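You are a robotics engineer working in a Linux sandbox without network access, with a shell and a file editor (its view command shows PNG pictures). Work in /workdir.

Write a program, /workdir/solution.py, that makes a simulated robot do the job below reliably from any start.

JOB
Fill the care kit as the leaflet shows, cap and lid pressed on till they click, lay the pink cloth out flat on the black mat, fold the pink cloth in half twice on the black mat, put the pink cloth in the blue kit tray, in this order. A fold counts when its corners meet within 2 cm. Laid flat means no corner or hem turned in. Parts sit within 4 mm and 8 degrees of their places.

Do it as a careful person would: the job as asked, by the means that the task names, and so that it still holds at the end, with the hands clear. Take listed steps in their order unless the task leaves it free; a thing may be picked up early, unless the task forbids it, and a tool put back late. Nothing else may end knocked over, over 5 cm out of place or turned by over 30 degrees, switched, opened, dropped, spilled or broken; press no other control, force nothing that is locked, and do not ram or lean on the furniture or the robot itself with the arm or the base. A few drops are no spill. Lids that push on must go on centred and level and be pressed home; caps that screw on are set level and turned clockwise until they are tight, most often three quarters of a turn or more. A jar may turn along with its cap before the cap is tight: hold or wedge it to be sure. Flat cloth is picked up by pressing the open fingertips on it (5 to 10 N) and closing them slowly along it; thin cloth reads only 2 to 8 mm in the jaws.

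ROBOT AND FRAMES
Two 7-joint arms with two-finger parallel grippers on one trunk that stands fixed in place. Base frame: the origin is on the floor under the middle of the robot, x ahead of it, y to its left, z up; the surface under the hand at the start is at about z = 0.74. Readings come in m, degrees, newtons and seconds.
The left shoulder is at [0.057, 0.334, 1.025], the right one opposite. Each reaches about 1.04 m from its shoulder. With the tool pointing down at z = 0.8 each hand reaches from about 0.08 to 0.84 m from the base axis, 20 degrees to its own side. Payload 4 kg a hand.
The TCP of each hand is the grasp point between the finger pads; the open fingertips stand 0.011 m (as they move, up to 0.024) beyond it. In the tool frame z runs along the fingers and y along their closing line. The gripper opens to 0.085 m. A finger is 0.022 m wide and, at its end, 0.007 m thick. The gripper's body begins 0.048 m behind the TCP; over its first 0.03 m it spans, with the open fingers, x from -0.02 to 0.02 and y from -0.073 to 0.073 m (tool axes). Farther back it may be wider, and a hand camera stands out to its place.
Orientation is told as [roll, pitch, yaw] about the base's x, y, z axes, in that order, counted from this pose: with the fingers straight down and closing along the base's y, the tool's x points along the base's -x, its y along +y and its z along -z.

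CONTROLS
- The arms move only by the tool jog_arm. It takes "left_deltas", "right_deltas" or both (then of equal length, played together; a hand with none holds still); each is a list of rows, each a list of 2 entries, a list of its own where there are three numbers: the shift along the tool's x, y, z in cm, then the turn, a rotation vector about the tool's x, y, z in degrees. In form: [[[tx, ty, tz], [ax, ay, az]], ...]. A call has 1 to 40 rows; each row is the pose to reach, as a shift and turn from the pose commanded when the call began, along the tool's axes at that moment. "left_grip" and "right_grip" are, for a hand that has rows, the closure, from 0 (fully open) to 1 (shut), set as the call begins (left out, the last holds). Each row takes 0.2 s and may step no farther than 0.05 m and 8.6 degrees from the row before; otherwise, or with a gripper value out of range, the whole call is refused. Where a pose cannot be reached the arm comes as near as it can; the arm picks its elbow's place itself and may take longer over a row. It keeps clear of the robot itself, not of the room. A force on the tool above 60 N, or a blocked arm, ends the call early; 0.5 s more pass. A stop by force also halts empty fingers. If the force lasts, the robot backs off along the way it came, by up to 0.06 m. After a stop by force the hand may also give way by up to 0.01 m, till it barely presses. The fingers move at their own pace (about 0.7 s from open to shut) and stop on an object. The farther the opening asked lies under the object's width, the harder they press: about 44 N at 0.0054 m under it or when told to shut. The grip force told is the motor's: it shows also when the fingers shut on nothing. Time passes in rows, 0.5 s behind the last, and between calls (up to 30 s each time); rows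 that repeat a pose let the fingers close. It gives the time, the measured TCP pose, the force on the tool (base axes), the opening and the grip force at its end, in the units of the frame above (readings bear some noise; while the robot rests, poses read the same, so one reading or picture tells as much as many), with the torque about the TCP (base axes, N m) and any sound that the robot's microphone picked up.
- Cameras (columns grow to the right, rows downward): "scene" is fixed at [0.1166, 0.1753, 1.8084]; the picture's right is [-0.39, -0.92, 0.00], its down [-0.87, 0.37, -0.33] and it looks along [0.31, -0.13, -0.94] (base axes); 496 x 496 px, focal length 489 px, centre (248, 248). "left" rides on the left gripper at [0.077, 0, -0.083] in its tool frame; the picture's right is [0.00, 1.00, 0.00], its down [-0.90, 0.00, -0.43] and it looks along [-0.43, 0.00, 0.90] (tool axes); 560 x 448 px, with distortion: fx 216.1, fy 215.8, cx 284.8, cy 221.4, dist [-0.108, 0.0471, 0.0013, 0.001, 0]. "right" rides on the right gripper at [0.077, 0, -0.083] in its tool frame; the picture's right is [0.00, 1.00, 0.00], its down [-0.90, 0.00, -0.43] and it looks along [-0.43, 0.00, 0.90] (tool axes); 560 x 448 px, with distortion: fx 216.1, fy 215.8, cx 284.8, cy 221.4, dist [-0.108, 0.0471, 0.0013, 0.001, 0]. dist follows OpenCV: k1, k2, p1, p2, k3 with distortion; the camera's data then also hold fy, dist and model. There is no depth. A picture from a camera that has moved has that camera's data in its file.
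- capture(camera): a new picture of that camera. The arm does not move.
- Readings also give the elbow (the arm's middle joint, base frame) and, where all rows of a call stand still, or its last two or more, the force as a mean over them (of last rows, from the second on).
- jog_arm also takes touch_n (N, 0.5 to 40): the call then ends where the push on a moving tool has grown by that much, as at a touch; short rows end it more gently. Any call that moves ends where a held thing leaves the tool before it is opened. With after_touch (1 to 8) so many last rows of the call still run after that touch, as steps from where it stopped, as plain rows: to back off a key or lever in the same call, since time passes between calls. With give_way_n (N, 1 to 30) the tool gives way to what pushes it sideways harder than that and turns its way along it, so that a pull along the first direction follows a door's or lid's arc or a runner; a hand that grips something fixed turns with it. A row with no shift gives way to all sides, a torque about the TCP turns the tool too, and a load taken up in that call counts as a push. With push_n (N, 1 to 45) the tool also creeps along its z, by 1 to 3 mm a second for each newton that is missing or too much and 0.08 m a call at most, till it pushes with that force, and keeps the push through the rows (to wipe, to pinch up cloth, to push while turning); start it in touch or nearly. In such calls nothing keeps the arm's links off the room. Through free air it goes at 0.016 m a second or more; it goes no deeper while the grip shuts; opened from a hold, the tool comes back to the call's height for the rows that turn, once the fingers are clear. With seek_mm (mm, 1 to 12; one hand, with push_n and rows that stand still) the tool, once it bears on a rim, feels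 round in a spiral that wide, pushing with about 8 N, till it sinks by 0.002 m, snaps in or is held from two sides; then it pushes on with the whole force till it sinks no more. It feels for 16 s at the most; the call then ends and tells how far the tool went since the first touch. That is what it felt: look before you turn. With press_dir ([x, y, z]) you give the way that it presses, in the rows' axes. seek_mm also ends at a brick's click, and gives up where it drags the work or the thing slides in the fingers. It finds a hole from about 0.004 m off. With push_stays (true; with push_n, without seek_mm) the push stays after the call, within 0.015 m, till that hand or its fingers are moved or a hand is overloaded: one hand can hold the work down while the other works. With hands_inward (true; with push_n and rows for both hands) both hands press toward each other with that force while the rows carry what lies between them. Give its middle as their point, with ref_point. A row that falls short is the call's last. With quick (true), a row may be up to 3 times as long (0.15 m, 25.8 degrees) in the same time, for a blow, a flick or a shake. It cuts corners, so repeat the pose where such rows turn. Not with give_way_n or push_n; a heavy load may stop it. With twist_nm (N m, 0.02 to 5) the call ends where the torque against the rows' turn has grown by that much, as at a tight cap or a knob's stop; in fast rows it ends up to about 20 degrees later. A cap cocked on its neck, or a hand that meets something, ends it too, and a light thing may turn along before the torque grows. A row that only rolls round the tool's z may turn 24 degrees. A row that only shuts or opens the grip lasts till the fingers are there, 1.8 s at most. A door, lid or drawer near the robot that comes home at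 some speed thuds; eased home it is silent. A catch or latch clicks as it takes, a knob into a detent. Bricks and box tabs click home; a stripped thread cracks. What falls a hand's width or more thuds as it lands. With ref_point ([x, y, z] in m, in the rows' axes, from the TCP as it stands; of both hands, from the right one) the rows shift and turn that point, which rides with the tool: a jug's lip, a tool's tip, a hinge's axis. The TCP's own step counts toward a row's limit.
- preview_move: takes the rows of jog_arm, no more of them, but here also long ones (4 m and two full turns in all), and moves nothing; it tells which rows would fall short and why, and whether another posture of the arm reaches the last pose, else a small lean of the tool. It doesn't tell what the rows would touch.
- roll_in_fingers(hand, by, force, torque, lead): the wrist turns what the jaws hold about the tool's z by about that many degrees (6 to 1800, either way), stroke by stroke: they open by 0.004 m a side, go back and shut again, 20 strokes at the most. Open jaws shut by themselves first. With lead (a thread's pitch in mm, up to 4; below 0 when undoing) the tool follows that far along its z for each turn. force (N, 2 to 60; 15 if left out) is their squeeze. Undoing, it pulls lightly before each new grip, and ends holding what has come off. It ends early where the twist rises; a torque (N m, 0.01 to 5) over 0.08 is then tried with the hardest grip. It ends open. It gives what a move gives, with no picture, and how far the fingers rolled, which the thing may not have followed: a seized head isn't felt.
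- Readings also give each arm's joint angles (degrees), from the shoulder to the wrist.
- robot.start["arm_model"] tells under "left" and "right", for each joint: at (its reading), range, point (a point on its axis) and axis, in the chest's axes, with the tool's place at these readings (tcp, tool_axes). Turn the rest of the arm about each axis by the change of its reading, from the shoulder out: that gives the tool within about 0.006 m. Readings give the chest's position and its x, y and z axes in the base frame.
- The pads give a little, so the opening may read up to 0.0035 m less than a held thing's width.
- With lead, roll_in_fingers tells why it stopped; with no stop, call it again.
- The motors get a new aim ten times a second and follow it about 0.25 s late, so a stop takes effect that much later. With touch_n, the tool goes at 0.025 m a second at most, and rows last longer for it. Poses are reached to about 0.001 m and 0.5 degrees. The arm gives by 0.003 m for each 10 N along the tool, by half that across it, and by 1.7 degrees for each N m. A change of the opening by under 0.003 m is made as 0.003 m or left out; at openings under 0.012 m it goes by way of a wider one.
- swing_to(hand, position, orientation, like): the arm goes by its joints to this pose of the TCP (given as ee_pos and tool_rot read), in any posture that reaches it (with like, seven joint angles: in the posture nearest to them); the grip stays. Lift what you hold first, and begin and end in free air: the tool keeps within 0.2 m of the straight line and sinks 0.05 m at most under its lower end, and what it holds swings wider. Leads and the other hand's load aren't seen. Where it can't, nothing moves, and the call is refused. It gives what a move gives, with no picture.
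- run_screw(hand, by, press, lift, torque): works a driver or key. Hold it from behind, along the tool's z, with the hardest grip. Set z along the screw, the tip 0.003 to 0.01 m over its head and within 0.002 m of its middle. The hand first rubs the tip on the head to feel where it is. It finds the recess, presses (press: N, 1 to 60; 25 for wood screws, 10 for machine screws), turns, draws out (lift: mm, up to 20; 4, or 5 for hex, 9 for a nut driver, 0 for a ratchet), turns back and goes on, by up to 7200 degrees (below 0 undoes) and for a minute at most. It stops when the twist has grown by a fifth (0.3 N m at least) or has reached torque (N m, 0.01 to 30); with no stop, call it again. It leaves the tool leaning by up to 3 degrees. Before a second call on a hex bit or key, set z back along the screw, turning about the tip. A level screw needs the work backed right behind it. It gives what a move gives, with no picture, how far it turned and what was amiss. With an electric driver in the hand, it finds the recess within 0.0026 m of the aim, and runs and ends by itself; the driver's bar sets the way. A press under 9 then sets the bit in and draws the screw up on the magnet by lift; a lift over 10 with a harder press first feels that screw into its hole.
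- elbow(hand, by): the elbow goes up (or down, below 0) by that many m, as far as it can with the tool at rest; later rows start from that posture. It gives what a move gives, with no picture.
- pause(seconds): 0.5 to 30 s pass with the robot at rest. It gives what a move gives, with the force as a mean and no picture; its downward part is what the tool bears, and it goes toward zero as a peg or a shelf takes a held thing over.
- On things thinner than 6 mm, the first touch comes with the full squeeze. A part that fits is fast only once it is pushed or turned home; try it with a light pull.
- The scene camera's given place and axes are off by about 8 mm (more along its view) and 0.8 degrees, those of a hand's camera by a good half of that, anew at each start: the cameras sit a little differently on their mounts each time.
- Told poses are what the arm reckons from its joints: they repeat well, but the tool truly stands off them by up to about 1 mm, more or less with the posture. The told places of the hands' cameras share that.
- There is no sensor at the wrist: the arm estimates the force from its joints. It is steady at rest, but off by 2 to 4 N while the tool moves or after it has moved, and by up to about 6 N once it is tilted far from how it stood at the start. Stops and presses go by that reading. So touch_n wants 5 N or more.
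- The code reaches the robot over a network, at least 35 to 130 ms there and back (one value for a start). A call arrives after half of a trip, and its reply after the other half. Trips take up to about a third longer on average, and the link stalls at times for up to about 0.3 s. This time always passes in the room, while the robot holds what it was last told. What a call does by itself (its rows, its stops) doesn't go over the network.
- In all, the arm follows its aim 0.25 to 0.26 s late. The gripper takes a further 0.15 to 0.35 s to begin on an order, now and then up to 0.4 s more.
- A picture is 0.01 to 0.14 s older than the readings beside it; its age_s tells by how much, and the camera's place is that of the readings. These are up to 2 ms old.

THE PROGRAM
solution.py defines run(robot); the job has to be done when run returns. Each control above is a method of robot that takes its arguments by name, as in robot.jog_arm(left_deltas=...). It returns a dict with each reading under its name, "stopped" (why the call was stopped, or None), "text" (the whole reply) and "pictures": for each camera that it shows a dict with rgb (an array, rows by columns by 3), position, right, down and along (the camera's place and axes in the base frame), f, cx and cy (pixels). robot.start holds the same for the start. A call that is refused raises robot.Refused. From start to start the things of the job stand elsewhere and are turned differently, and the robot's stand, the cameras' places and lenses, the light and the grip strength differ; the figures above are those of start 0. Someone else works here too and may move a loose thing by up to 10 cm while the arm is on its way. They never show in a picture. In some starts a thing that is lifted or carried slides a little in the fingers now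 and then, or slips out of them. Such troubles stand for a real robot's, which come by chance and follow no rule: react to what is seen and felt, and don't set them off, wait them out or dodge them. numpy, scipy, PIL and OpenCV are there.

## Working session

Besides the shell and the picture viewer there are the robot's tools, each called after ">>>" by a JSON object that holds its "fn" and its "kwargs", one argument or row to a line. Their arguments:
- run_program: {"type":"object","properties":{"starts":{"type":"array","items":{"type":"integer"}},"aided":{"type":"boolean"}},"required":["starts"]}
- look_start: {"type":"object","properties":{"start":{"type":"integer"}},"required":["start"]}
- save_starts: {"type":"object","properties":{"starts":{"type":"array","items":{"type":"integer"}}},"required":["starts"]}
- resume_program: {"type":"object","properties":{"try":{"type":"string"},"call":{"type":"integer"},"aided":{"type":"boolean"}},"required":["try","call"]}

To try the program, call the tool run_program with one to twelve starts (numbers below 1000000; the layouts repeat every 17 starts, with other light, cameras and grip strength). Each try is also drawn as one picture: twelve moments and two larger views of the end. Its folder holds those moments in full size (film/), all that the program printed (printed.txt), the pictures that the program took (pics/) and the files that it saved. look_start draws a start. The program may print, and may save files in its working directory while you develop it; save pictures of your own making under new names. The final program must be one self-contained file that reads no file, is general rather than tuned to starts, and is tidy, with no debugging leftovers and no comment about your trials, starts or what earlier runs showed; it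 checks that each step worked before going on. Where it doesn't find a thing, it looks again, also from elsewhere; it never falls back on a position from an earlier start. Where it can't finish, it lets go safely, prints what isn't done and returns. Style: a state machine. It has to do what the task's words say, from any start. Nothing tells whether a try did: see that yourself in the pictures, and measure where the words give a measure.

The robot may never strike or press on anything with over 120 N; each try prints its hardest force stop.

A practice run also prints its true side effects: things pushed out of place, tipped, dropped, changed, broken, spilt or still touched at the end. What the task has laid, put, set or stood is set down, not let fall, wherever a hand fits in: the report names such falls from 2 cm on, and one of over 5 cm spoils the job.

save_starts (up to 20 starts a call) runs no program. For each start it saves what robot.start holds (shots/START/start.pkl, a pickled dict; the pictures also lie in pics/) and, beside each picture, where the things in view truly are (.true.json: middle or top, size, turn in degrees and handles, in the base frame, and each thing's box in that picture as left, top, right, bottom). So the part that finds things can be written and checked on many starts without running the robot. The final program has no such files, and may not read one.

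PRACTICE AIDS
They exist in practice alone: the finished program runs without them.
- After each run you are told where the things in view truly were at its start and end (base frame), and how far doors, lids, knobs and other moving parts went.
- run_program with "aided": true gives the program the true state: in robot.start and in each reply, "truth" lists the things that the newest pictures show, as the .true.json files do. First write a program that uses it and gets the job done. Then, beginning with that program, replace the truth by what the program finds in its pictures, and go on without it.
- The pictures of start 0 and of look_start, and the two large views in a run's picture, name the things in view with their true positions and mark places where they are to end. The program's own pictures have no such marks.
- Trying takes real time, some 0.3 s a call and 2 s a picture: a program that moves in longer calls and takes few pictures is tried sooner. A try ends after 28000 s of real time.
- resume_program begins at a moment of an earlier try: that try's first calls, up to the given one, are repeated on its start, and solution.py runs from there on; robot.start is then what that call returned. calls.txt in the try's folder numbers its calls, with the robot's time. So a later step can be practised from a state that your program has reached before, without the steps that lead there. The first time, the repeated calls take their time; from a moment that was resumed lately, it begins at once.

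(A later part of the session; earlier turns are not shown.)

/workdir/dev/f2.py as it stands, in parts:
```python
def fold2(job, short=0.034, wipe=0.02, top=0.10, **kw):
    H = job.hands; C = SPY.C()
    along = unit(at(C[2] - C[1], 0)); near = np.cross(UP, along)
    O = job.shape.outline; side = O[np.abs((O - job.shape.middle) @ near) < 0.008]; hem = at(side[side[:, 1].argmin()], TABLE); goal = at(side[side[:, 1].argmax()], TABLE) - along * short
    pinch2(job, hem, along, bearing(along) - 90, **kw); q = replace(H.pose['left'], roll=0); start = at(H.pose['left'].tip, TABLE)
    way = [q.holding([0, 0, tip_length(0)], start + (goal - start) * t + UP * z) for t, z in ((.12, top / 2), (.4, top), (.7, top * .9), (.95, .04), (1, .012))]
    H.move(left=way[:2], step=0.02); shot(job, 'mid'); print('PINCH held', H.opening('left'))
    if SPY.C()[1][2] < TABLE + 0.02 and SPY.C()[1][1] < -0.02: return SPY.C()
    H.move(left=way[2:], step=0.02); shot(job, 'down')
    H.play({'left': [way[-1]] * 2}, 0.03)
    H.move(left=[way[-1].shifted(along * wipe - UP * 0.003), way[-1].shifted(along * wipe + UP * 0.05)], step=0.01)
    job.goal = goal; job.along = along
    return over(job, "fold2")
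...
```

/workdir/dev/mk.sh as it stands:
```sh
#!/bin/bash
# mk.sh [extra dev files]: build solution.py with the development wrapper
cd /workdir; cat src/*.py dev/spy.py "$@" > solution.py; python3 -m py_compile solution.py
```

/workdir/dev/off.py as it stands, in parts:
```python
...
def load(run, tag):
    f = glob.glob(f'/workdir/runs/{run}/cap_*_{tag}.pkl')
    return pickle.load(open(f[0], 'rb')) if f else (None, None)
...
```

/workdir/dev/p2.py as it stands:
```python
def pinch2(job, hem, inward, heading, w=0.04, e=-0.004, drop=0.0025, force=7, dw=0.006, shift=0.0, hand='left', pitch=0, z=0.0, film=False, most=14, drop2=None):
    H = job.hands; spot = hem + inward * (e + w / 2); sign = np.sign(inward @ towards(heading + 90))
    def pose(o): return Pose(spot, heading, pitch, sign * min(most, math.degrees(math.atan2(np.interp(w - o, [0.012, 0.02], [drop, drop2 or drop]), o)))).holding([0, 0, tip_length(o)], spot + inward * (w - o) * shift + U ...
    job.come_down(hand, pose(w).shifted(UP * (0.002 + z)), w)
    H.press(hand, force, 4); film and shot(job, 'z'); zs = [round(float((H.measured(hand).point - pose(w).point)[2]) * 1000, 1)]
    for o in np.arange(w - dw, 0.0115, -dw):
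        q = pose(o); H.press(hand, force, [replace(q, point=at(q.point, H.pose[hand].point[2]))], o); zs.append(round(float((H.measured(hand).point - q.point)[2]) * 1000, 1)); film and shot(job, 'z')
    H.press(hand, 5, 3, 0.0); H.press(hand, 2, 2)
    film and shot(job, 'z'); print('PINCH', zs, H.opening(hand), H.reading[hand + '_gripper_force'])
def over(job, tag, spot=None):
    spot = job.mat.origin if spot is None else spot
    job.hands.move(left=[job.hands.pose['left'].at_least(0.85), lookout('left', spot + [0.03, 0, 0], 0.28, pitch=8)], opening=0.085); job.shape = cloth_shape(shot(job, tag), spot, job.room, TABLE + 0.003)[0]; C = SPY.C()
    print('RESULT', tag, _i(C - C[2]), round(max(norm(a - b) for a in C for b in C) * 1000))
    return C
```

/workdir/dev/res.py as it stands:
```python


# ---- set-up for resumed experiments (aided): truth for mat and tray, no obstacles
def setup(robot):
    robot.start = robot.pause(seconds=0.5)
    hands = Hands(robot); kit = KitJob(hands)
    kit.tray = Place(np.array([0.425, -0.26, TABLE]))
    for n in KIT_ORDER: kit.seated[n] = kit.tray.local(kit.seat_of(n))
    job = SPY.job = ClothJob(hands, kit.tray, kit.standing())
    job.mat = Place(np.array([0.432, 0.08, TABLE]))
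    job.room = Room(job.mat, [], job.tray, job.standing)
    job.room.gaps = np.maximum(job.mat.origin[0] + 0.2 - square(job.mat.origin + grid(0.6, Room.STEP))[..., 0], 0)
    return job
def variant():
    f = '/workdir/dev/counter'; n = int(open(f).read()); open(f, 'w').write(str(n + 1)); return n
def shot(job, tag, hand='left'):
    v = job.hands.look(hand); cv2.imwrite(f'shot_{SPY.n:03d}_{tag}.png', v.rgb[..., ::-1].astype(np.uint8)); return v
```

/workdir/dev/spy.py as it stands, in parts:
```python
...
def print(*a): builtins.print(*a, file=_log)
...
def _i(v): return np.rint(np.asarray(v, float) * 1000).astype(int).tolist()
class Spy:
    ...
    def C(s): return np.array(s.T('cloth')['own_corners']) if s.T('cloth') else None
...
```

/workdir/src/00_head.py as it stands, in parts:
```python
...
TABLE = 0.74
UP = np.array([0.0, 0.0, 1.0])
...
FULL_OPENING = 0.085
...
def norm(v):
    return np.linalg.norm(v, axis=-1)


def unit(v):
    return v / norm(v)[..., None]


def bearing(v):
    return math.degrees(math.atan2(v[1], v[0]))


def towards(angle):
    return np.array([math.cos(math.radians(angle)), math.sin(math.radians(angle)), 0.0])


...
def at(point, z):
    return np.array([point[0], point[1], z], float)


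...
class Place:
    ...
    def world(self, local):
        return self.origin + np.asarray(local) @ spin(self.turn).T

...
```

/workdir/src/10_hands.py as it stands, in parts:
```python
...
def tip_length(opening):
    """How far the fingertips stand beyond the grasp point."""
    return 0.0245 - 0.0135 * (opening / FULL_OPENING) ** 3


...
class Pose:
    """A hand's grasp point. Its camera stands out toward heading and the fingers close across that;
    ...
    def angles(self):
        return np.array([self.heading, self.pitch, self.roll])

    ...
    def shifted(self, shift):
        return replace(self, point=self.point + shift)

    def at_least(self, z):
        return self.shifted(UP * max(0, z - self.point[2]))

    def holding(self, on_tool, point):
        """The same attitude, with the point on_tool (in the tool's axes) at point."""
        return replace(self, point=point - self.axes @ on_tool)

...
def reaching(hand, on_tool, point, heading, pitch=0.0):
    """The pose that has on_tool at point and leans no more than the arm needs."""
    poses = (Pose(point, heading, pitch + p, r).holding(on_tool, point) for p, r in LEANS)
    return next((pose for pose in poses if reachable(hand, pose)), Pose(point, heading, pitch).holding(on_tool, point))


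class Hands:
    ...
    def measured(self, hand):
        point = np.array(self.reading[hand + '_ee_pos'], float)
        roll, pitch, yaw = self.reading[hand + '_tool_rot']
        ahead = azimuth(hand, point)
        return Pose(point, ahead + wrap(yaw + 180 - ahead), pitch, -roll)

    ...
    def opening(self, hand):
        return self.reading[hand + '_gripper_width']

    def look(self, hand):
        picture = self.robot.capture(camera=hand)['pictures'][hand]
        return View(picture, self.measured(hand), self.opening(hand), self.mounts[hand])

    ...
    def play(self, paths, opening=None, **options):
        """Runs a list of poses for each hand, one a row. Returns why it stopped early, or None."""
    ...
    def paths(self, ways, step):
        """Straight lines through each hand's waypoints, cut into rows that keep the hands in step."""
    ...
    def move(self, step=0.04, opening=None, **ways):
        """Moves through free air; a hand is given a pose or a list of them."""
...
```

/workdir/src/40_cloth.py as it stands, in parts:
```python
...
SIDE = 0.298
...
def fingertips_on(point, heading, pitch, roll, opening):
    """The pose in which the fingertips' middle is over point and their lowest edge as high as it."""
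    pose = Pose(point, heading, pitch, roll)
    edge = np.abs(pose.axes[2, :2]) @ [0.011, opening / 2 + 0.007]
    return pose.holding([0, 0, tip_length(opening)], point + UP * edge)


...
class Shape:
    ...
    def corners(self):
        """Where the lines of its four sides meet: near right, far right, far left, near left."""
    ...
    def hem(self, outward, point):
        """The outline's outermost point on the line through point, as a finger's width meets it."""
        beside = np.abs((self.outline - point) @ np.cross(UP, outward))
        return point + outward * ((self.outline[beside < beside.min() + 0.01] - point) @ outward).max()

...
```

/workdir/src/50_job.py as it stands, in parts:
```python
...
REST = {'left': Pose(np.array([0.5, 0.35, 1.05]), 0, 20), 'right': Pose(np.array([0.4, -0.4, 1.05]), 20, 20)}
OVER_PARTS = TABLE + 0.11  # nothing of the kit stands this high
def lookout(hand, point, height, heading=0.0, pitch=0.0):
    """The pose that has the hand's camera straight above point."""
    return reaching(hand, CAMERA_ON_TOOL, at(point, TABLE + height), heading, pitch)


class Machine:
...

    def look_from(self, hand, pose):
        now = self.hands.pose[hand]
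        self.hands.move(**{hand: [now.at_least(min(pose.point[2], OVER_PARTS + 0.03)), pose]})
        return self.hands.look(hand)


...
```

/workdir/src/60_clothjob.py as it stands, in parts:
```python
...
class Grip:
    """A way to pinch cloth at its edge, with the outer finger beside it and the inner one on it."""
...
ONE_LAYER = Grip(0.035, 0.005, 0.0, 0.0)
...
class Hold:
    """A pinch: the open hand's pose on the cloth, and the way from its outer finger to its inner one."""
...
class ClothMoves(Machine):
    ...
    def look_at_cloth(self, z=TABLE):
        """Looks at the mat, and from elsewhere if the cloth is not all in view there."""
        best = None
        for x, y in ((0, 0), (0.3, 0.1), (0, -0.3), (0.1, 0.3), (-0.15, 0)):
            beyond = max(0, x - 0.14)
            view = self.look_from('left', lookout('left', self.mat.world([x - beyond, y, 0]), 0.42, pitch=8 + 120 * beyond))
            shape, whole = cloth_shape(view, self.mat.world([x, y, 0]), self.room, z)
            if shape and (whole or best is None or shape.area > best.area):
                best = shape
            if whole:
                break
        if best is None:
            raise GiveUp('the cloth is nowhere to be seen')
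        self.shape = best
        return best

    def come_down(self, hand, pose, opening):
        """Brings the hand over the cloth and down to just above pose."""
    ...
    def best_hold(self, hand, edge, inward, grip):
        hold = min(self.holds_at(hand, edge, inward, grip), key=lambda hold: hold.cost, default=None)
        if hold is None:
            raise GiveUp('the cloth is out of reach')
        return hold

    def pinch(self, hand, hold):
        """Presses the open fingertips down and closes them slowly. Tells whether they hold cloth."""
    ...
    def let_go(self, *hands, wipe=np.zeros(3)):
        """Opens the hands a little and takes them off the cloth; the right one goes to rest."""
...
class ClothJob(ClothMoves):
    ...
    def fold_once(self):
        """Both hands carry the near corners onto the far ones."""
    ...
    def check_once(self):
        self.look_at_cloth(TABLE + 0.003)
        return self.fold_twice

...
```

```bash
cd /workdir; python3 - <<'E'
import re
p='src/50_job.py'; s=open(p).read()
s=s.replace("""        self.hands.move(**{hand: [now.at_least(min(pose.point[2], OVER_PARTS + 0.03)), pose]})
        return self.hands.look(hand)""","""        self.hands.move(**{hand: [now.at_least(min(pose.point[2], OVER_PARTS + 0.03)), pose]}, opening=opening)
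        return self.hands.look(hand)""").replace("def look_from(self, hand, pose):","def look_from(self, hand, pose, opening=None):")
open(p,'w').write(s)
p='src/60_clothjob.py'; s=open(p).read()
s=s.replace("""            view = self.look_from('left', lookout('left', self.mat.world([x - beyond, y, 0]), 0.42, pitch=8 + 120 * beyond))
""","""            pose = lookout('left', self.mat.world([x - beyond, y, 0]), 0.42, pitch=8 + 120 * beyond)
            view = self.look_from('left', pose, FULL_OPENING)
""")
open(p,'w').write(s)
E
cat dev/zs.py dev/mo.py; grep -n "" runs/042_start16/log.txt | sed -n 1,75p | cut -c1-220
```

```text
import sys, glob, cv2, numpy as np
fs=sorted(glob.glob(f'/workdir/runs/{sys.argv[1]}*/shot*.png'))
Z=[cv2.imread(f)[170:310, 200:368] for f in fs if f.endswith('_z.png')]
L=[cv2.resize(cv2.imread(f)[:400], None, fx=.75, fy=.75, interpolation=cv2.INTER_AREA) for f in fs if not f.endswith('_z.png')]
def sheet(L, cols):
    while len(L)%cols: L.append(np.zeros_like(L[0]))
    return [np.hstack(L[i:i+cols]) for i in range(0,len(L),cols)]
cv2.imwrite('/workdir/v/m.png', np.vstack(sheet(Z,int(sys.argv[2])) if len(sys.argv)>2 else sheet(Z,10)+sheet(L,4)))
"""montage of saved debug images: mo.py RUNNO glob slice cols scale"""
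import sys, glob, os, re, cv2, numpy as np
no, pat, sl, cols, sc = sys.argv[1], sys.argv[2], sys.argv[3], int(sys.argv[4]), float(sys.argv[5])
L = []
for d in sorted([d for n in no.split(',') for d in glob.glob(f'/workdir/runs/{n}*')], key=lambda d: (d.split('/')[-1][:3], int(re.findall(r'\d+', d)[-1]))):
    fs = sorted(glob.glob(d + '/' + pat))
    fs = eval(f'fs[{sl}]') if fs else []
    for f in ([fs] if isinstance(fs, str) else fs):
        im = cv2.imread(f)
        im = cv2.resize(im, None, fx=sc, fy=sc, interpolation=cv2.INTER_AREA if sc < 1 else cv2.INTER_CUBIC)
        cv2.putText(im, d.split('_', 1)[-1].replace('start', 's') + ' ' + os.path.basename(f)[:-4], (4, 14), 0, 0.5, (0, 255, 255), 1, cv2.LINE_AA)
        L.append(im)
H = max(i.shape[0] for i in L); W = max(i.shape[1] for i in L)
L = [np.pad(i, ((0, H - i.shape[0]), (0, W - i.shape[1]), (0, 0))) for i in L]
while len(L) % cols: L.append(np.zeros_like(L[0]))
cv2.imwrite('/workdir/v/m.png', np.vstack([np.hstack(L[i:i + cols]) for i in range(0, len(L), cols)]))
1:  #1 t=173.8 {'seconds': 0.5} 
2:  #2 t=174.8 {} r [399.9, -400.1, 1049.7] [0.2, 19.9, -159.8] F=[1.1, 0.0, -1.0] w=50.0/0.1 
3:      cloth [[-176, -159, 1], [120, -155, 9], [107, 132, 12], [-184, 135, 5]] 1.0
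4:  #3 t=176.8 {} l [367.4, 78.7, 1067.9] [0.3, 7.9, 179.6] F=[-1.2, 0.1, 0.9] w=85.1/0.1 
5:      cloth [[-176, -159, 1], [120, -155, 9], [107, 132, 12], [-184, 135, 5]] 1.0
6:  #4 capture left
7:  NOTE 0.99/1.0
8:    cloth_shape (0.0877, [([-176, -161], 88, 0.6), ([121, -158], 87, 0.3), ([106, 141], 85, 4.5), ([-187, 138], 88, 0.7)])
9:STATE crease t=176.8 wall=7
10:  #5 t=180.8 {'left_grip': 0.58} l [487.7, -65.8, 778.4] [-1.4, 0.0, -179.8] F=[-0.6, 1.4, 1.6] w=36.4/0.1 
11:      cloth [[-176, -159, 1], [120, -155, 9], [107, 132, 12], [-184, 135, 5]] 1.0
12:  #6 t=182.2 {} l [489.3, -63.0, 768.2] [-1.4, 0.0, -179.8] F=[-0.1, 1.3, 1.5] w=36.4/0.0 
13:      cloth [[-176, -159, 1], [120, -155, 9], [107, 132, 12], [-184, 135, 5]] 1.0
14:  #7 t=183.7 {'push_n': 7} l [489.4, -63.6, 763.5] [-1.5, 0.0, -179.8] F=[-1.3, 1.4, 4.5] w=36.7/0.8 
15:      cloth [[-176, -159, 1], [120, -155, 9], [107, 132, 12], [-184, 135, 5]] 1.0
16:  #8 t=185.0 {'left_grip': 0.65, 'push_n': 7} l [489.2, -61.5, 764.1] [-2.0, 0.1, -179.7] F=[-0.4, 1.0, 4.7] w=29.7/0.1 
17:      cloth [[-176, -159, 1], [120, -155, 8], [107, 132, 12], [-184, 135, 5]] 1.0
18:  #9 t=186.8 {'left_grip': 0.72, 'push_n': 7} l [488.5, -58.9, 764.5] [-2.5, -0.1, -179.3] F=[-0.5, 1.3, 1.5] w=23.4/0.0 stopped in row 1 (left hand): the held thing left the tool; the commanded pose is now the measur
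19:      cloth [[-175, -160, 1], [117, -150, 6], [107, 131, 13], [-184, 135, 5]] 0.99
20:  #10 t=188.1 {'left_grip': 0.79, 'push_n': 7} l [488.9, -58.4, 764.6] [-3.0, -0.1, -179.3] F=[-1.2, -0.3, 3.7] w=17.8/0.7 
21:      cloth [[-175, -160, 1], [116, -150, 9], [107, 131, 13], [-184, 135, 5]] 0.99
22:  #11 t=189.4 {'left_grip': 0.86, 'push_n': 7} l [488.6, -53.0, 764.7] [-4.5, 0.3, -179.8] F=[-0.4, -2.6, 5.8] w=9.1/2.3 
23:      cloth [[-173, -161, 1], [114, -144, 7], [107, 131, 13], [-184, 135, 5]] 0.98
24:  #12 t=195.5 {'left_grip': 1.0, 'push_n': 6} l [489.3, -52.2, 764.5] [-5.0, 0.2, -179.9] F=[0.0, -2.0, 5.5] w=0.0/1.9 
25:      cloth [[-172, -162, 1], [115, -139, 8], [107, 131, 13], [-184, 135, 5]] 0.97
26:  #13 t=196.5 {'push_n': 2} l [489.1, -51.7, 764.6] [-5.1, 0.1, -179.9] F=[0.5, -1.0, 3.3] w=0.0/0.9 
27:      cloth [[-172, -162, 1], [114, -139, 8], [107, 131, 13], [-184, 135, 5]] 0.97
28:    pinch ('left', False, [0.0, 0.0, 0.0], 0, 0.0)
29:  #14 t=198.1 {'left_grip': 0.65} l [488.3, -50.5, 764.2] [-5.2, 0.1, -179.9] F=[0.1, 1.7, 3.0] w=30.1/0.0 
30:      cloth [[-170, -162, 1], [119, -130, 6], [107, 131, 13], [-184, 135, 5]] 0.96
31:  #15 t=199.9 {} l [488.7, -50.3, 813.6] [-5.1, 0.1, -179.9] F=[-0.3, 1.0, 1.0] w=30.1/0.1 
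32:      cloth [[-170, -162, 1], [119, -130, 6], [107, 131, 13], [-184, 135, 5]] 0.96
33:  #16 t=202.5 {} l [366.7, 81.1, 1066.6] [0.3, 8.0, -179.7] F=[0.0, 0.9, 1.1] w=30.1/0.0 
34:      cloth [[-170, -162, 1], [119, -130, 6], [107, 131, 13], [-184, 135, 5]] 0.96
35:  #17 capture left
36:    cloth_shape None
37:  #18 t=205.4 {} l [541.6, 180.7, 1049.8] [-0.1, 27.1, 179.9] F=[-0.7, 1.4, 2.1] w=30.1/0.1 
38:      cloth [[-170, -162, 1], [119, -130, 6], [107, 131, 13], [-184, 135, 5]] 0.96
39:  #19 capture left
40:    cloth_shape None
41:  #20 t=209.4 {} l [367.7, -220.2, 1067.7] [0.3, 8.0, -179.5] F=[-0.9, 1.3, 0.6] w=30.1/0.0 
42:      cloth [[-170, -162, 1], [119, -130, 6], [107, 131, 13], [-184, 135, 5]] 0.96
43:  #21 capture left
44:    cloth_shape None
45:  #22 t=214.4 {} l [467.2, 380.8, 1066.4] [0.3, 8.0, -179.6] F=[-1.1, 1.0, 1.2] w=30.1/0.0 
46:      cloth [[-170, -162, 1], [119, -130, 6], [107, 131, 13], [-184, 135, 5]] 0.96
47:  #23 capture left
48:    cloth_shape None
49:  #24 t=218.1 {} l [217.1, 80.2, 1066.7] [0.2, 8.0, 179.9] F=[-0.4, 0.7, 1.5] w=30.1/0.1 
50:      cloth [[-170, -162, 1], [119, -130, 6], [107, 131, 13], [-184, 135, 5]] 0.96
51:  #25 capture left
52:    cloth_shape None
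53:STATE fold_once t=218.1 wall=105
54:  #26 t=223.0 {'left_grip': 0.59} l [259.4, 200.4, 779.3] [0.0, -12.1, 92.1] F=[-0.9, 0.6, 0.1] w=34.7/0.0 
55:      cloth [[-170, -162, 1], [119, -130, 6], [107, 131, 13], [-184, 135, 5]] 0.96
56:  #27 t=224.2 {} l [259.0, 200.1, 769.2] [0.0, -12.0, 92.1] F=[-0.2, -0.3, 0.9] w=34.7/0.0 
57:      cloth [[-170, -162, 1], [119, -130, 6], [107, 131, 13], [-184, 135, 5]] 0.96
58:  #28 t=225.6 {'push_n': 7} l [259.2, 199.7, 766.0] [-0.1, -12.0, 92.2] F=[-0.8, 0.5, 4.9] w=34.7/0.4 
59:      cloth [[-170, -162, 1], [119, -130, 6], [107, 131, 13], [-184, 135, 6]] 0.96
60:  #29 t=226.9 {'left_grip': 0.66, 'push_n': 7} l [260.9, 199.6, 766.1] [-0.5, -11.7, 92.0] F=[2.0, 0.9, 7.3] w=29.7/2.4 
61:      cloth [[-170, -162, 1], [119, -130, 6], [107, 131, 13], [-184, 135, 5]] 0.96
62:  #30 t=228.3 {'left_grip': 0.73, 'push_n': 7} l [261.7, 199.0, 766.9] [-0.2, -11.9, 92.2] F=[2.1, 0.5, 10.1] w=22.0/2.8 
63:      cloth [[-171, -161, 1], [119, -130, 6], [105, 137, 10], [-184, 133, 3]] 0.96
64:  #31 t=229.6 {'left_grip': 0.8, 'push_n': 7} l [257.4, 200.4, 766.5] [0.4, -12.1, 91.7] F=[-0.8, -0.1, 5.6] w=14.3/2.4 
65:      cloth [[-176, -156, 1], [119, -130, 6], [104, 139, 8], [-186, 134, 1]] 0.96
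66:  #32 t=231.2 {'left_grip': 1.0, 'push_n': 6} l [258.0, 200.6, 766.5] [0.0, -12.0, 91.8] F=[0.3, 0.4, 6.5] w=10.9/30.3 
67:      cloth [[-176, -155, 1], [119, -130, 6], [104, 139, 8], [-185, 133, 0]] 0.95
68:  #33 t=233.3 {'push_n': 2} l [256.9, 200.3, 766.7] [0.3, -12.0, 91.6] F=[-0.3, -0.5, 3.2] w=1.8/32.2 
69:      cloth [[-183, -143, 1], [113, -133, 7], [100, 148, 7], [-175, 133, 7]] 0.96
70:    pinch ('left', True, [-88.0, -12.0, 0.0], 0, 0.0018)
71:  #34 t=237.1 {'right_grip': 0.59} r [267.8, -71.9, 776.7] [-0.1, -0.2, -87.8] F=[-0.2, 0.8, -0.4] w=34.7/0.1 
72:      cloth [[-183, -143, 1], [113, -133, 7], [100, 148, 7], [-176, 133, 7]] 0.96
73:  #35 t=238.3 {} r [267.8, -72.0, 766.7] [-0.1, -0.1, -87.8] F=[1.0, 0.4, 0.2] w=34.7/0.1 
74:      cloth [[-183, -143, 1], [113, -133, 7], [100, 148, 7], [-176, 133, 7]] 0.96
75:  #36 t=239.7 {'push_n': 7} r [268.5, -71.8, 763.9] [0.2, 0.0, -87.9] F=[0.4, -1.5, 6.2] w=35.3/0.9 
```

```bash
cd /workdir; cat > dev/e16.py <<'E'
def precrease(job, side, lift=0.0):
    H = job.hands; c = job.shape.corners(); near, far = (c[0], c[1]) if side > 0 else (c[3], c[2])
    inward = np.cross(UP, unit(far - near)) * side
    hold = job.best_hold('left', job.shape.hem(-inward, far + (near - far) * 0.23), inward, ONE_LAYER)
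    job.pinch('left', hold); shot(job, 'z'); q = H.pose['left']
    if lift: H.move(left=[q.shifted(UP * lift + inward * lift), q.shifted(UP * 0.004 + inward * lift)], step=0.008)
    job.let_go('left'); shot(job, 'z')
    H.move(left=Pose(at(hold.pose.point + [-0.09, 0, 0], TABLE + 0.045), 0, 30), opening=0.085); shot(job, 'side')
    job.look_at_cloth()
def test2(job, side, grip):
    H = job.hands; c = job.shape.corners(); near, far = (c[0], c[1]) if side > 0 else (c[3], c[2])
    inward = np.cross(UP, unit(far - near)) * side
    hold = job.best_hold('left', job.shape.hem(-inward, far + unit(near - far) * 0.23 * SIDE), inward, grip)
    job.pinch('left', hold); shot(job, 'z'); q = H.pose['left']
    print('TEST', side, H.opening('left'), H.play(H.paths({'left': q.shifted(UP * 0.05 + inward * 0.02)}, 0.012))); shot(job, 'held')
    H.play(H.paths({'left': q.shifted(UP * 0.006 - inward * 0.008)}, 0.012)); job.let_go('left'); job.look_at_cloth()
def _run(robot):
    job = setup(robot); H = job.hands; H.mounts['left'] = np.array([0.00025, 0.00195, -0.0047, 0.00213, -0.0015, 0.0072])
    H.move(right=REST['right']); job.look_at_cloth()
    precrease(job, 1); precrease(job, -1, 0.012)
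    job.fold_once(); job.check_once()
    G = Grip(0.04, 0.004, 0.0015, 0.2)
    test2(job, 1, G); test2(job, -1, G)
E
dev/mk.sh dev/res.py dev/e16.py
```

```text
(no output)
```

>>> {"fn": "resume_program", "kwargs": {
  "try": "011_start16",
  "call": 75,
  "aided": true
}}

```text
start 16: the program crashed; ended at 223 s after 35 calls; force stops 0; side effects: none; picture: runs/043_start16/film.png
truly, at the start (base frame, m): blue mist bottle middle [0.272, -0.573, 0.784], turned 11.0 degrees; red dust blower middle [0.515, -0.448, 0.784], turned 177.0 degrees; silver polish tin middle [0.275, -0.458, 0.755], turned -63.0 degrees; brown dropper bottle middle [0.399, -0.407, 0.774], turned 155.0 degrees; green swab tube middle [0.582, -0.399, 0.773], turned -68.0 degrees; yellow port brush middle [0.44, -0.506, 0.77], turned -65.0 degrees; orange pump cap middle [0.391, -0.458, 0.754], turned -70.0 degrees; purple tin lid middle [0.362, -0.528, 0.745], turned 7.0 degrees; pink cloth middle [0.716, 0.1, 0.761], its own corners [[0.788, 0.025, 0.748], [0.738, 0.111, 0.743], [0.696, 0.21, 0.741], [0.672, 0.021, 0.742]], 29% lying open; black mat top [0.432, 0.08, 0.74], turned -90.0 degrees; kit case top [0.472, -0.26, 0.744], turned -90.0 degrees; blue kit tray middle [0.425, -0.26, 0.752], turned -90.0 degrees; pocketed middle frame middle [0.447, -0.675, 0.756], turned -90.0 degrees; care kit leaflet middle [0.731, -0.249, 0.873], turned -84.0 degrees; wide parts rest middle [0.447, -0.725, 0.746], turned -90.0 degrees
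truly, at the end (base frame, m): blue mist bottle middle [0.272, -0.573, 0.784], turned 11.0 degrees; red dust blower middle [0.515, -0.448, 0.784], turned 177.0 degrees; silver polish tin middle [0.275, -0.458, 0.755], turned -63.0 degrees; brown dropper bottle middle [0.399, -0.407, 0.774], turned 155.0 degrees; green swab tube middle [0.582, -0.399, 0.773], turned -68.0 degrees; yellow port brush middle [0.44, -0.506, 0.77], turned -65.0 degrees; orange pump cap middle [0.391, -0.458, 0.754], turned -70.0 degrees; purple tin lid middle [0.362, -0.528, 0.745], turned 7.0 degrees; pink cloth middle [0.404, 0.083, 0.742], its own corners [[0.266, -0.073, 0.741], [0.559, -0.047, 0.748], [0.533, 0.213, 0.741], [0.264, 0.223, 0.745]], 91% lying open; black mat top [0.432, 0.08, 0.74], turned -90.0 degrees; kit case top [0.472, -0.26, 0.744], turned -90.0 degrees; blue kit tray middle [0.425, -0.26, 0.752], turned -90.0 degrees; pocketed middle frame middle [0.447, -0.675, 0.756], turned -90.0 degrees; care kit leaflet middle [0.731, -0.249, 0.873], turned -84.0 degrees; wide parts rest middle [0.447, -0.725, 0.746], turned -90.0 degrees
Traceback (most recent call last):
  File "solution.py", line 1407, in run
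    try: _run(SPY)
         ~~~~^^^^^
  File "solution.py", line 1446, in _run
    precrease(job, 1); precrease(job, -1, 0.012)
                       ~~~~~~~~~^^^^^^^^^^^^^^^^
  File "solution.py", line 1434, in precrease
    H.move(left=Pose(at(hold.pose.point + [-0.09, 0, 0], TABLE + 0.045), 0, 30), opening=0.085); shot(job, 'side')
    ~~~~~~^^^^^^^^^^^^^^^^^^^^^^^^^^^^^^^^^^^^^^^^^^^^^^^^^^^^^^^^^^^^^^^^^^^^^^^^^^^^^^^^^^^^^
  File "solution.py", line 243, in move
    raise Interrupted(stopped)
<run_path>.Interrupted: the hand fell short
```

```bash
cd /workdir; python3 dev/mo.py 043 'shot_???_*' ':' 3 0.8; grep -v "^      cloth" runs/043_start16/log.txt | cut -c1-190 | sed -n 5,50p
```

```text
  NOTE 0.99/1.0
    cloth_shape (0.0877, [([-177, -161], 88, 0.2), ([122, -158], 84, 1.0), ([105, 141], 86, 4.1), ([-187, 137], 89, 0.4)])
  #5 t=180.7 {'left_grip': 0.59} l [484.5, -67.4, 777.7] [0.2, -0.2, -179.9] F=[-0.8, 0.6, 2.1] w=35.3/0.0 
  #6 t=182.1 {} l [485.1, -65.6, 768.2] [-0.2, 0.2, -179.4] F=[-0.4, 0.7, 1.4] w=35.3/0.0 
  #7 t=183.7 {'push_n': 7} l [485.5, -66.2, 764.1] [-0.3, 0.2, -179.4] F=[-1.9, 1.0, 4.7] w=35.7/1.0 
  #8 t=185.0 {'left_grip': 0.66, 'push_n': 7} l [485.6, -63.9, 764.6] [-0.2, 0.0, -179.8] F=[-2.3, 3.1, 6.7] w=29.0/1.9 
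  #9 t=186.2 {'left_grip': 0.73, 'push_n': 7} l [485.6, -63.8, 765.0] [0.0, 0.0, -179.7] F=[-1.1, 3.4, 7.6] w=23.4/1.4 
  #10 t=187.9 {'left_grip': 0.8, 'push_n': 7} l [485.6, -65.0, 765.2] [0.2, -0.1, -179.6] F=[-1.1, 2.3, 6.9] w=14.0/1.2 
  #11 t=189.9 {'left_grip': 1.0, 'push_n': 6} l [485.7, -64.6, 765.0] [0.2, 0.1, -179.4] F=[0.2, 2.0, 5.3] w=0.0/26.0 
  #12 t=190.9 {'push_n': 2} l [485.5, -65.0, 765.0] [0.1, 0.0, -179.4] F=[-0.2, 2.1, 4.0] w=0.0/26.3 
    pinch ('left', False, [0.0, 0.0, 0.0], 0, 0.0)
  #13 capture left
  #14 t=192.8 {'left_grip': 0.65} l [485.2, -64.9, 764.7] [0.1, 0.0, -179.9] F=[-0.8, 1.2, 1.4] w=30.1/0.1 
  #15 t=194.7 {} l [484.4, -64.9, 814.6] [0.1, 0.0, -179.9] F=[-1.0, 0.9, 0.6] w=30.1/0.0 
  #16 capture left
  #17 t=196.9 {'left_grip': 0.0} l [394.5, -65.7, 785.0] [0.2, 30.0, -179.9] F=[-2.4, 1.5, 1.0] w=85.1/0.0 
  #18 capture left
  #19 t=199.7 {'left_grip': 0.0} l [366.8, 81.2, 1067.1] [0.2, 8.2, 179.8] F=[-0.9, 1.4, 1.5] w=85.1/0.0 
  #20 capture left
  NOTE 0.99/1.0
    cloth_shape (0.0876, [([-177, -162], 87, 0.5), ([122, -162], 85, 0.5), ([110, 134], 92, 1.3), ([-184, 135], 93, 0.3)])
  #21 t=203.6 {'left_grip': 0.59} l [473.8, 204.4, 776.7] [-0.1, 0.1, -179.9] F=[-1.8, 1.3, 0.9] w=35.3/0.1 
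  #22 t=204.8 {} l [473.3, 204.7, 767.3] [-0.1, 0.1, -179.9] F=[-1.1, 0.4, 1.3] w=35.3/0.0 
  #23 t=206.2 {'push_n': 7} l [473.8, 204.4, 764.0] [0.0, 0.2, -179.9] F=[-2.2, 1.4, 5.5] w=35.3/0.1 
  #24 t=207.6 {'left_grip': 0.66, 'push_n': 7} l [474.1, 203.5, 764.2] [0.5, -0.2, 179.9] F=[-0.5, -1.2, 5.8] w=29.7/1.4 
  #25 t=208.8 {'left_grip': 0.73, 'push_n': 7} l [474.0, 202.6, 764.9] [0.3, 0.0, -179.7] F=[-1.0, -2.3, 7.3] w=23.1/2.3 
  #26 t=210.4 {'left_grip': 0.8, 'push_n': 7} l [474.1, 205.8, 765.3] [-0.2, 0.1, -179.8] F=[0.4, 0.2, 7.0] w=14.7/4.7 
  #27 t=212.9 {'left_grip': 1.0, 'push_n': 6} l [474.2, 206.1, 765.4] [-0.3, -0.2, -179.7] F=[0.1, -0.3, 5.7] w=9.5/31.7 
  #28 t=213.9 {'push_n': 2} l [473.8, 206.3, 765.7] [-0.4, -0.3, -179.7] F=[0.9, -0.4, 2.6] w=9.5/31.7 
    pinch ('left', True, [0.0, 0.0, 0.0], 0, 0.0095)
  #29 capture left
  #30 t=216.0 {} l [475.8, 194.7, 773.5] [-0.5, 0.1, -179.6] F=[2.0, 1.6, 10.3] w=2.8/10.5 
  #31 t=218.4 {'left_grip': 0.65} l [475.5, 195.7, 774.7] [-0.6, 0.1, -179.6] F=[-0.1, 0.7, 0.6] w=30.1/0.1 
  #32 t=220.3 {} l [472.9, 194.9, 818.7] [-0.2, -0.1, -179.6] F=[0.0, 0.6, -0.1] w=30.1/0.1 
  #33 capture left
  #34 t=222.3 {'left_grip': 0.0} l [398.4, 202.8, 790.7] [-0.2, 24.9, 179.8] F=[-2.1, 0.9, 1.9] w=85.1/0.1 left hand out of reach, approached as far as the arm can: row 5 (row 5: joint 4 at 
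  #35 t=223.4 {'left_grip': 0.0} l [397.7, 203.7, 790.0] [-0.3, 24.9, 179.8] F=[-2.4, 0.5, 2.2] w=85.1/0.0 left hand out of reach, approached as far as the arm can: row 1 (row 1: joint 4 at 
STORY 0.99/1.0 P0 0.99/1.0 P7
```

View /workdir/v/m.png

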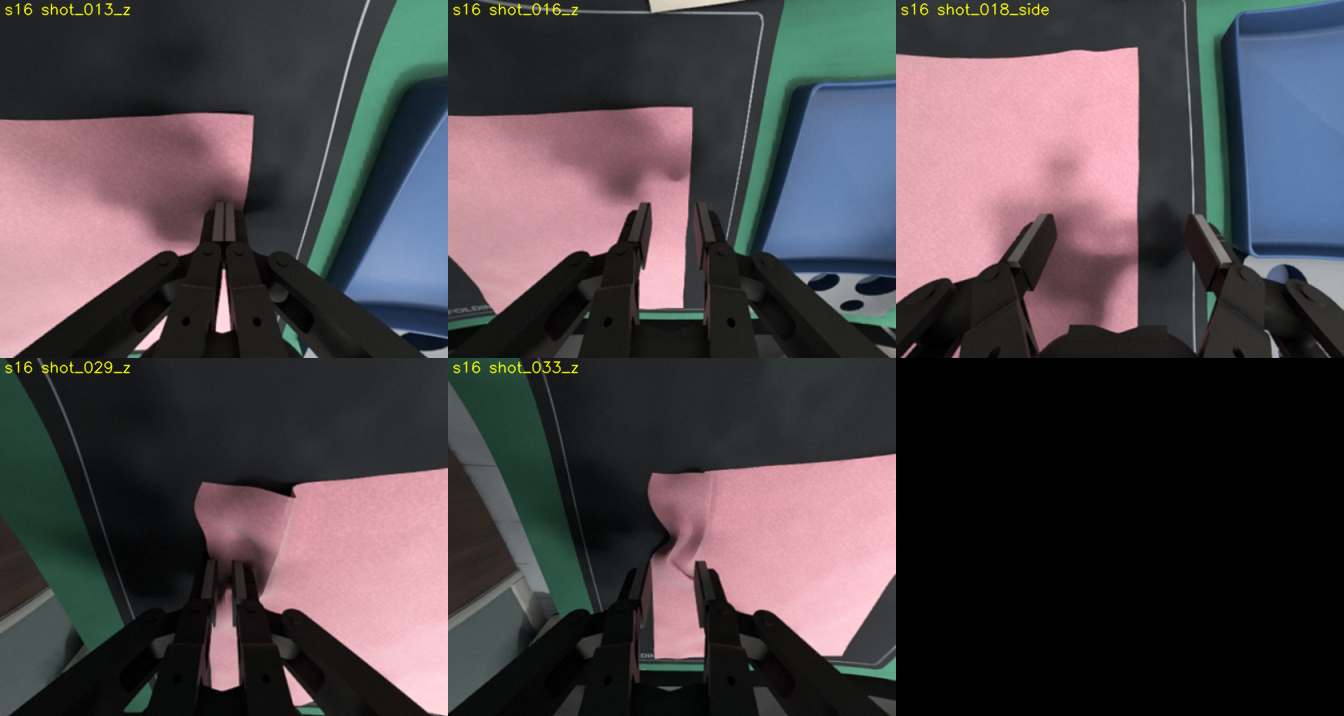

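```bash
cd /workdir; cat > dev/e17.py <<'E'
def flip(job, inset=0.014, grip=Grip(0.04, 0.006, 0.002, 0.25), p0=-20, p1=45, radius=1.0, bias=0.0, short=0.02, step=0.02):
    H = job.hands; nr, fr, fl, nl = c = job.shape.corners(); along = unit(at(nl - nr, 0)); inward = np.cross(along, UP)
    edge = job.shape.hem(-inward, nr + along * inset); spot = at(edge + inward * (grip.opening / 2 - grip.outside), TABLE)
    hd = bearing(along) - 180   # camera stands out to the right: pitch > 0 points the fingers to the right
    hold = Hold(fingertips_on(spot, hd, p0, 0, grip.opening), inward, grip)
    job.pinch('left', hold); shot(job, 'a'); start = at(H.pose['left'].tip, TABLE)
    end = start + along * (norm(nl - nr) - 2 * inset - short); mid = (start + end) / 2; R = norm(end - start) / 2
    way = []
    for a in (20, 45, 70, 90, 110, 135, 155, 170):
        t = math.radians(a); p = mid - along * R * math.cos(t) + UP * (R * math.sin(t) * radius * 0.85) - inward * bias * math.sin(t)
        way.append(reaching('left', [0, 0, tip_length(0)], p, hd, p0 + (p1 - p0) * a / 170))
    print('WAY', [q.angles.round().tolist() for q in way])
    for part in (way[:2], way[2:4], way[4:6], way[6:] + [way[-1].holding([0, 0, tip_length(0)], end + UP * 0.016)]):
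        H.move(left=part, step=step); shot(job, 'b'); print('RESULT', _i(SPY.C() - SPY.C()[2]), H.opening('left'))
    job.let_go('left', wipe=along * 0.01); over(job, 'fold2')
def _run(robot):
    job = setup(robot); H = job.hands; H.mounts['left'] = np.array([0.00025, 0.00195, -0.0047, 0.00213, -0.0015, 0.0072])
    H.move(right=REST['right']); C = over(job, 'fold1'); flip(job, **TESTS[variant()])
TESTS = [dict(p0=0, p1=45)]
E
echo 0 > dev/counter; dev/mk.sh dev/res.py dev/p2.py dev/e17.py
```

```text
(no output)
```

>>> {"fn": "resume_program", "kwargs": {
  "try": "015_start16",
  "call": 102,
  "aided": true
}}

```text
start 16: the program ran to its end; ended at 266 s after 26 calls; force stops 0; side effects: none; picture: runs/044_start16/film.png
truly, at the start (base frame, m): blue mist bottle middle [0.272, -0.573, 0.784], turned 11.0 degrees; red dust blower middle [0.515, -0.448, 0.784], turned 177.0 degrees; silver polish tin middle [0.275, -0.458, 0.755], turned -63.0 degrees; brown dropper bottle middle [0.399, -0.407, 0.774], turned 155.0 degrees; green swab tube middle [0.582, -0.399, 0.773], turned -68.0 degrees; yellow port brush middle [0.44, -0.506, 0.77], turned -65.0 degrees; orange pump cap middle [0.391, -0.458, 0.754], turned -70.0 degrees; purple tin lid middle [0.362, -0.528, 0.745], turned 7.0 degrees; pink cloth middle [0.716, 0.1, 0.761], its own corners [[0.788, 0.025, 0.748], [0.738, 0.111, 0.743], [0.696, 0.21, 0.741], [0.672, 0.021, 0.742]], 29% lying open; black mat top [0.432, 0.08, 0.74], turned -90.0 degrees; kit case top [0.472, -0.26, 0.744], turned -90.0 degrees; blue kit tray middle [0.425, -0.26, 0.752], turned -90.0 degrees; pocketed middle frame middle [0.447, -0.675, 0.756], turned -90.0 degrees; care kit leaflet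 middle [0.731, -0.249, 0.873], turned -84.0 degrees; wide parts rest middle [0.447, -0.725, 0.746], turned -90.0 degrees
truly, at the end (base frame, m): blue mist bottle middle [0.272, -0.573, 0.784], turned 11.0 degrees; red dust blower middle [0.515, -0.448, 0.784], turned 177.0 degrees; silver polish tin middle [0.275, -0.458, 0.755], turned -63.0 degrees; brown dropper bottle middle [0.399, -0.407, 0.774], turned 155.0 degrees; green swab tube middle [0.582, -0.399, 0.773], turned -68.0 degrees; yellow port brush middle [0.44, -0.506, 0.77], turned -65.0 degrees; orange pump cap middle [0.391, -0.458, 0.754], turned -70.0 degrees; purple tin lid middle [0.362, -0.528, 0.745], turned 7.0 degrees; pink cloth middle [0.479, 0.073, 0.742], its own corners [[0.56, -0.058, 0.746], [0.561, -0.071, 0.746], [0.531, 0.219, 0.746], [0.532, 0.217, 0.757]], 51% lying open; black mat top [0.432, 0.08, 0.74], turned -90.0 degrees; kit case top [0.472, -0.26, 0.744], turned -90.0 degrees; blue kit tray middle [0.425, -0.26, 0.752], turned -90.0 degrees; pocketed middle frame middle [0.447, -0.675, 0.756], turned -90.0 degrees; care kit leaflet middle [0.731, -0.249, 0.873], turned -84.0 degrees; wide parts rest middle [0.447, -0.725, 0.746], turned -90.0 degrees
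{}
```

```bash
cd /workdir; python3 dev/mo.py 044 'shot_???_*' ':' 4 0.65; grep "RESULT\|WAY\|pinch\|Error" runs/044_start16/log.txt | cut -c1-250
```

```text
RESULT fold1 [[28, -277, -2], [29, -291, -2], [0, 0, 0], [5, -5, 12]] 292
    pinch ('left', False, [-88.0, 0.0, 0.0], 0, 0.0)
WAY [[-88.0, 5.0, 0.0], [-88.0, 12.0, 0.0], [-88.0, 19.0, 0.0], [-88.0, 24.0, 0.0], [-88.0, 29.0, 0.0], [-88.0, 36.0, 0.0], [-88.0, 41.0, 0.0], [-88.0, 45.0, 0.0]]
RESULT [[30, -277, 0], [31, -290, 0], [0, 0, 0], [4, -4, 12]] 0.0
RESULT [[30, -277, 0], [31, -290, 0], [0, 0, 0], [4, -4, 12]] 0.0
RESULT [[30, -277, 0], [31, -290, 0], [0, 0, 0], [4, -4, 12]] 0.0
RESULT [[30, -277, 0], [31, -290, 0], [0, 0, 0], [4, -4, 12]] 0.0
RESULT fold2 [[29, -277, 0], [30, -290, 0], [0, 0, 0], [1, -2, 11]] 292
```

View /workdir/v/m.png

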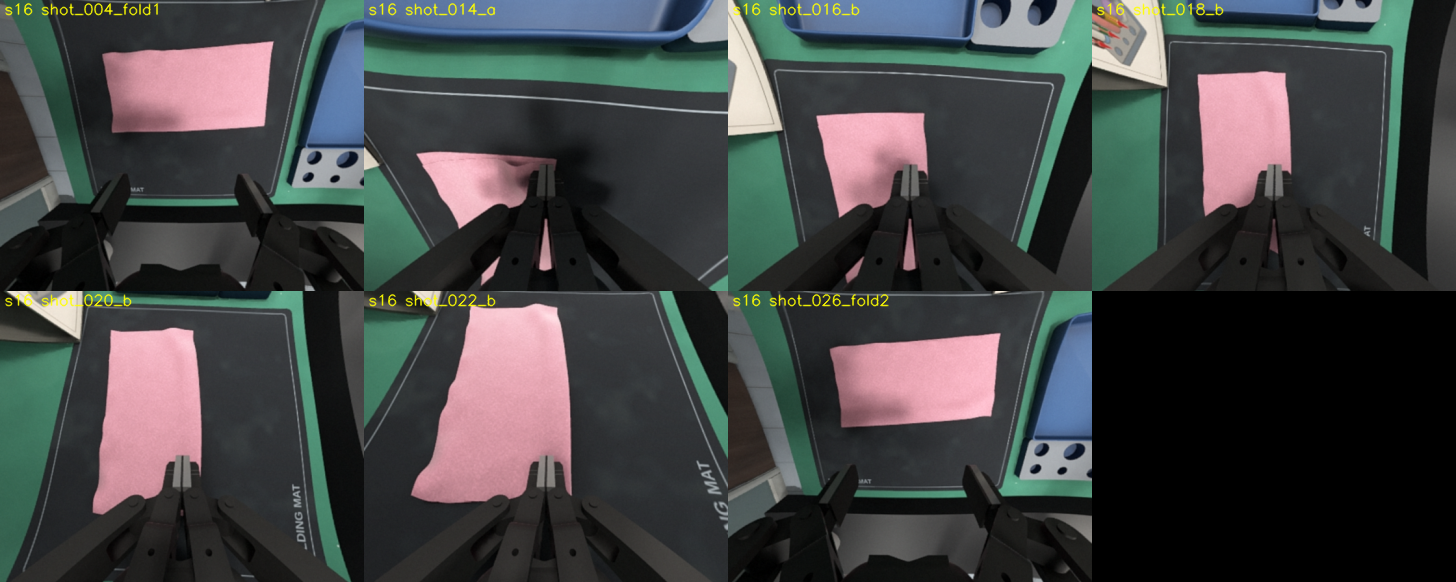

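```bash
cd /workdir; grep -v "^      cloth" runs/044_start16/log.txt | cut -c1-170 | sed -n 8,22p; sed -n 1,200p runs/044_start16/calls.txt | tail -28 | cut -c1-260 | head -16; python3 - <<'E'
import pickle,glob
f=sorted(glob.glob('/workdir/runs/044_start16/cap_*.pkl'))[0]
d=pickle.load(open(f,'rb')); print([t for t in d[4] if 'cloth' in t['name']])
E
```

```text
RESULT fold1 [[28, -277, -2], [29, -291, -2], [0, 0, 0], [5, -5, 12]] 292
  #5 t=238.1 {'left_grip': 0.53} l [421.9, -65.7, 777.8] [-2.5, -0.1, 92.3] F=[-0.5, 1.1, 1.7] w=40.9/0.1 
  #6 t=239.3 {} l [421.9, -66.0, 767.6] [-2.5, -0.1, 92.3] F=[-0.4, 0.8, 2.7] w=40.9/0.0 
  #7 t=240.7 {'push_n': 7} l [422.2, -65.9, 763.4] [-2.6, -0.1, 92.3] F=[-0.5, -0.1, 2.4] w=40.9/0.1 
  #8 t=242.0 {'left_grip': 0.6, 'push_n': 7} l [423.0, -67.1, 764.0] [-3.3, 0.1, 92.1] F=[-3.3, 0.9, 4.9] w=33.9/1.1 
  #9 t=243.3 {'left_grip': 0.67, 'push_n': 7} l [424.9, -67.2, 764.6] [-3.7, 0.1, 92.0] F=[-3.7, 0.7, 4.3] w=28.7/1.4 
  #10 t=244.6 {'left_grip': 0.74, 'push_n': 7} l [424.6, -67.2, 765.1] [-5.1, 0.2, 92.2] F=[-5.4, 0.4, 6.5] w=19.6/1.9 
  #11 t=245.9 {'left_grip': 0.81, 'push_n': 7} l [426.8, -67.1, 765.2] [-7.1, 0.1, 92.4] F=[-6.8, 1.4, 8.8] w=15.7/3.0 
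  #12 t=247.7 {'left_grip': 1.0, 'push_n': 6} l [429.5, -65.8, 765.4] [-7.4, 0.1, 92.6] F=[-1.2, 0.2, 2.0] w=0.0/26.2 stopped in row 1 (left hand): the held thing left th
  #13 t=248.8 {'push_n': 2} l [429.4, -65.7, 765.5] [-7.4, 0.1, 92.5] F=[-0.9, 0.1, 1.3] w=0.0/25.7 
    pinch ('left', False, [-88.0, 0.0, 0.0], 0, 0.0)
  #14 capture left
WAY [[-88.0, 5.0, 0.0], [-88.0, 12.0, 0.0], [-88.0, 19.0, 0.0], [-88.0, 24.0, 0.0], [-88.0, 29.0, 0.0], [-88.0, 36.0, 0.0], [-88.0, 41.0, 0.0], [-88.0, 45.0, 0.0]]
  #15 t=251.0 {} l [431.2, -24.2, 838.4] [-0.2, 12.1, 92.3] F=[-0.1, 0.2, 1.4] w=0.0/25.7 
  #16 capture left
101 228.1 s jog_arm
102 228.2 s capture
103 229.3 s pause
104 231.1 s jog_arm
105 232.9 s jog_arm
106 233.0 s capture
107 238.1 s jog_arm
108 239.3 s jog_arm
109 240.7 s jog_arm
110 242.0 s jog_arm
111 243.3 s jog_arm
112 244.6 s jog_arm
113 245.9 s jog_arm
114 247.7 s jog_arm
115 248.8 s jog_arm
116 248.9 s capture
[{'name': 'pink cloth', 'centre': [0.479, 0.073, 0.742], 'corners': [[0.404, 0.215, 0.759], [0.413, -0.081, 0.741], [0.56, -0.072, 0.745], [0.536, 0.214, 0.759]], 'top_z': 0.759, 'own_corners': [[0.559, -0.058, 0.745], [0.56, -0.072, 0.745], [0.531, 0.219, 0.747], [0.536, 0.214, 0.759]], 'lies_open': 0.51}]
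```

```bash
cd /workdir; cat > dev/p3.py <<'E'
def lean(H, hand, poses, opening=None):
    """position-controlled: keeps the commanded pose"""
    stopped = H.play({hand: poses}, opening)
    if not H.reading['stopped']: H.pose[hand] = poses[-1]
    return stopped
def pinch3(job, hem, inward, heading, w=0.046, outside=0.003, roll=2.0, depth=0.005, follow=0.5, dw=0.006, hand='left', film=False, pitch=0, last=0.003):
    H = job.hands; spot = at(hem + inward * (w / 2 - outside), TABLE); sign = np.sign(inward @ towards(heading + 90))
    def pose(o, z=0.0): return fingertips_on(spot + inward * (w - o) * follow + UP * z, heading, pitch, sign * roll, o)
    job.come_down(hand, pose(w, 0.003), w)
    lean(H, hand, [pose(w, 0.002), pose(w, -depth / 2), pose(w, -depth), pose(w, -depth)])
    def row(): m = H.measured(hand); q = pose(H.opening(hand)); F = H.reading[hand + '_force']; return f"{H.opening(hand)*1000:.0f}:z{(m.point - q.point)[2]*1000:.1f},r{m.roll*sign:.1f},F{F[2]:.0f}/{np.dot(F, inward):.0f}"
    zs = [row()]; film and shot(job, 'z')
    for o in np.arange(w - dw, 0.0115, -dw):
        lean(H, hand, [pose(o, -depth)], o); zs.append(row()); film and shot(job, 'z')
    lean(H, hand, [pose(0.004, -last)] * 3, 0.0); zs.append(row()); film and shot(job, 'z')
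    lean(H, hand, [pose(0.004, 0.002)] * 2); H.pose[hand] = pose(0.004, 0.002)
    print('PINCH', ' '.join(zs), H.opening(hand), H.reading[hand + '_gripper_force'])
def fold2(job, short=0.030, wipe=0.015, top=0.09, t=0.5, **kw):
    H = job.hands; nr, fr, fl, nl = job.shape.corners(); along = unit(at(nl + fl - nr - fr, 0))
    hem = at(job.shape.hem(-along, fr + (nr - fr) * t), TABLE); goal = at(job.shape.hem(along, fl + (nl - fl) * t), TABLE) - along * short
    pinch3(job, hem, along, bearing(along) - 90, **kw); q = replace(H.pose['left'], roll=0); start = at(H.pose['left'].tip, TABLE)
    way = [q.holding([0, 0, tip_length(0)], start + (goal - start) * t + UP * z) for t, z in ((.12, top / 2), (.4, top), (.7, top * .9), (.95, .04), (1, .012))]
    H.move(left=way[:2], step=0.02); shot(job, 'mid'); print('PINCH held', H.opening('left'), _i(SPY.C() - job.mat.origin))
    if SPY.C()[1][2] < TABLE + 0.02 and SPY.C()[1][1] < -0.02: return SPY.C()
    H.move(left=way[2:], step=0.02); shot(job, 'down')
    H.play({'left': [way[-1]] * 2}, 0.03)
    H.move(left=[way[-1].shifted(along * wipe - UP * 0.003), way[-1].shifted(along * wipe + UP * 0.05)], step=0.01)
    return over(job, "fold2")
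E
cat > dev/e18.py <<'E'
def _run(robot):
    job = setup(robot); H = job.hands; H.mounts['left'] = np.array([0.00025, 0.00195, -0.0047, 0.00213, -0.0015, 0.0072])
    H.move(right=REST['right']); C = over(job, 'fold1'); kw = TESTS[variant()]; print('TEST', kw); fold2(job, film=True, **kw)
TESTS = [dict(), dict(w=0.054, roll=1.5, depth=0.004), dict(w=0.046, roll=0, depth=0.008, follow=0.25)]
E
echo 0 > dev/counter; dev/mk.sh dev/res.py dev/p2.py dev/p3.py dev/e18.py
```

```text
(no output)
```

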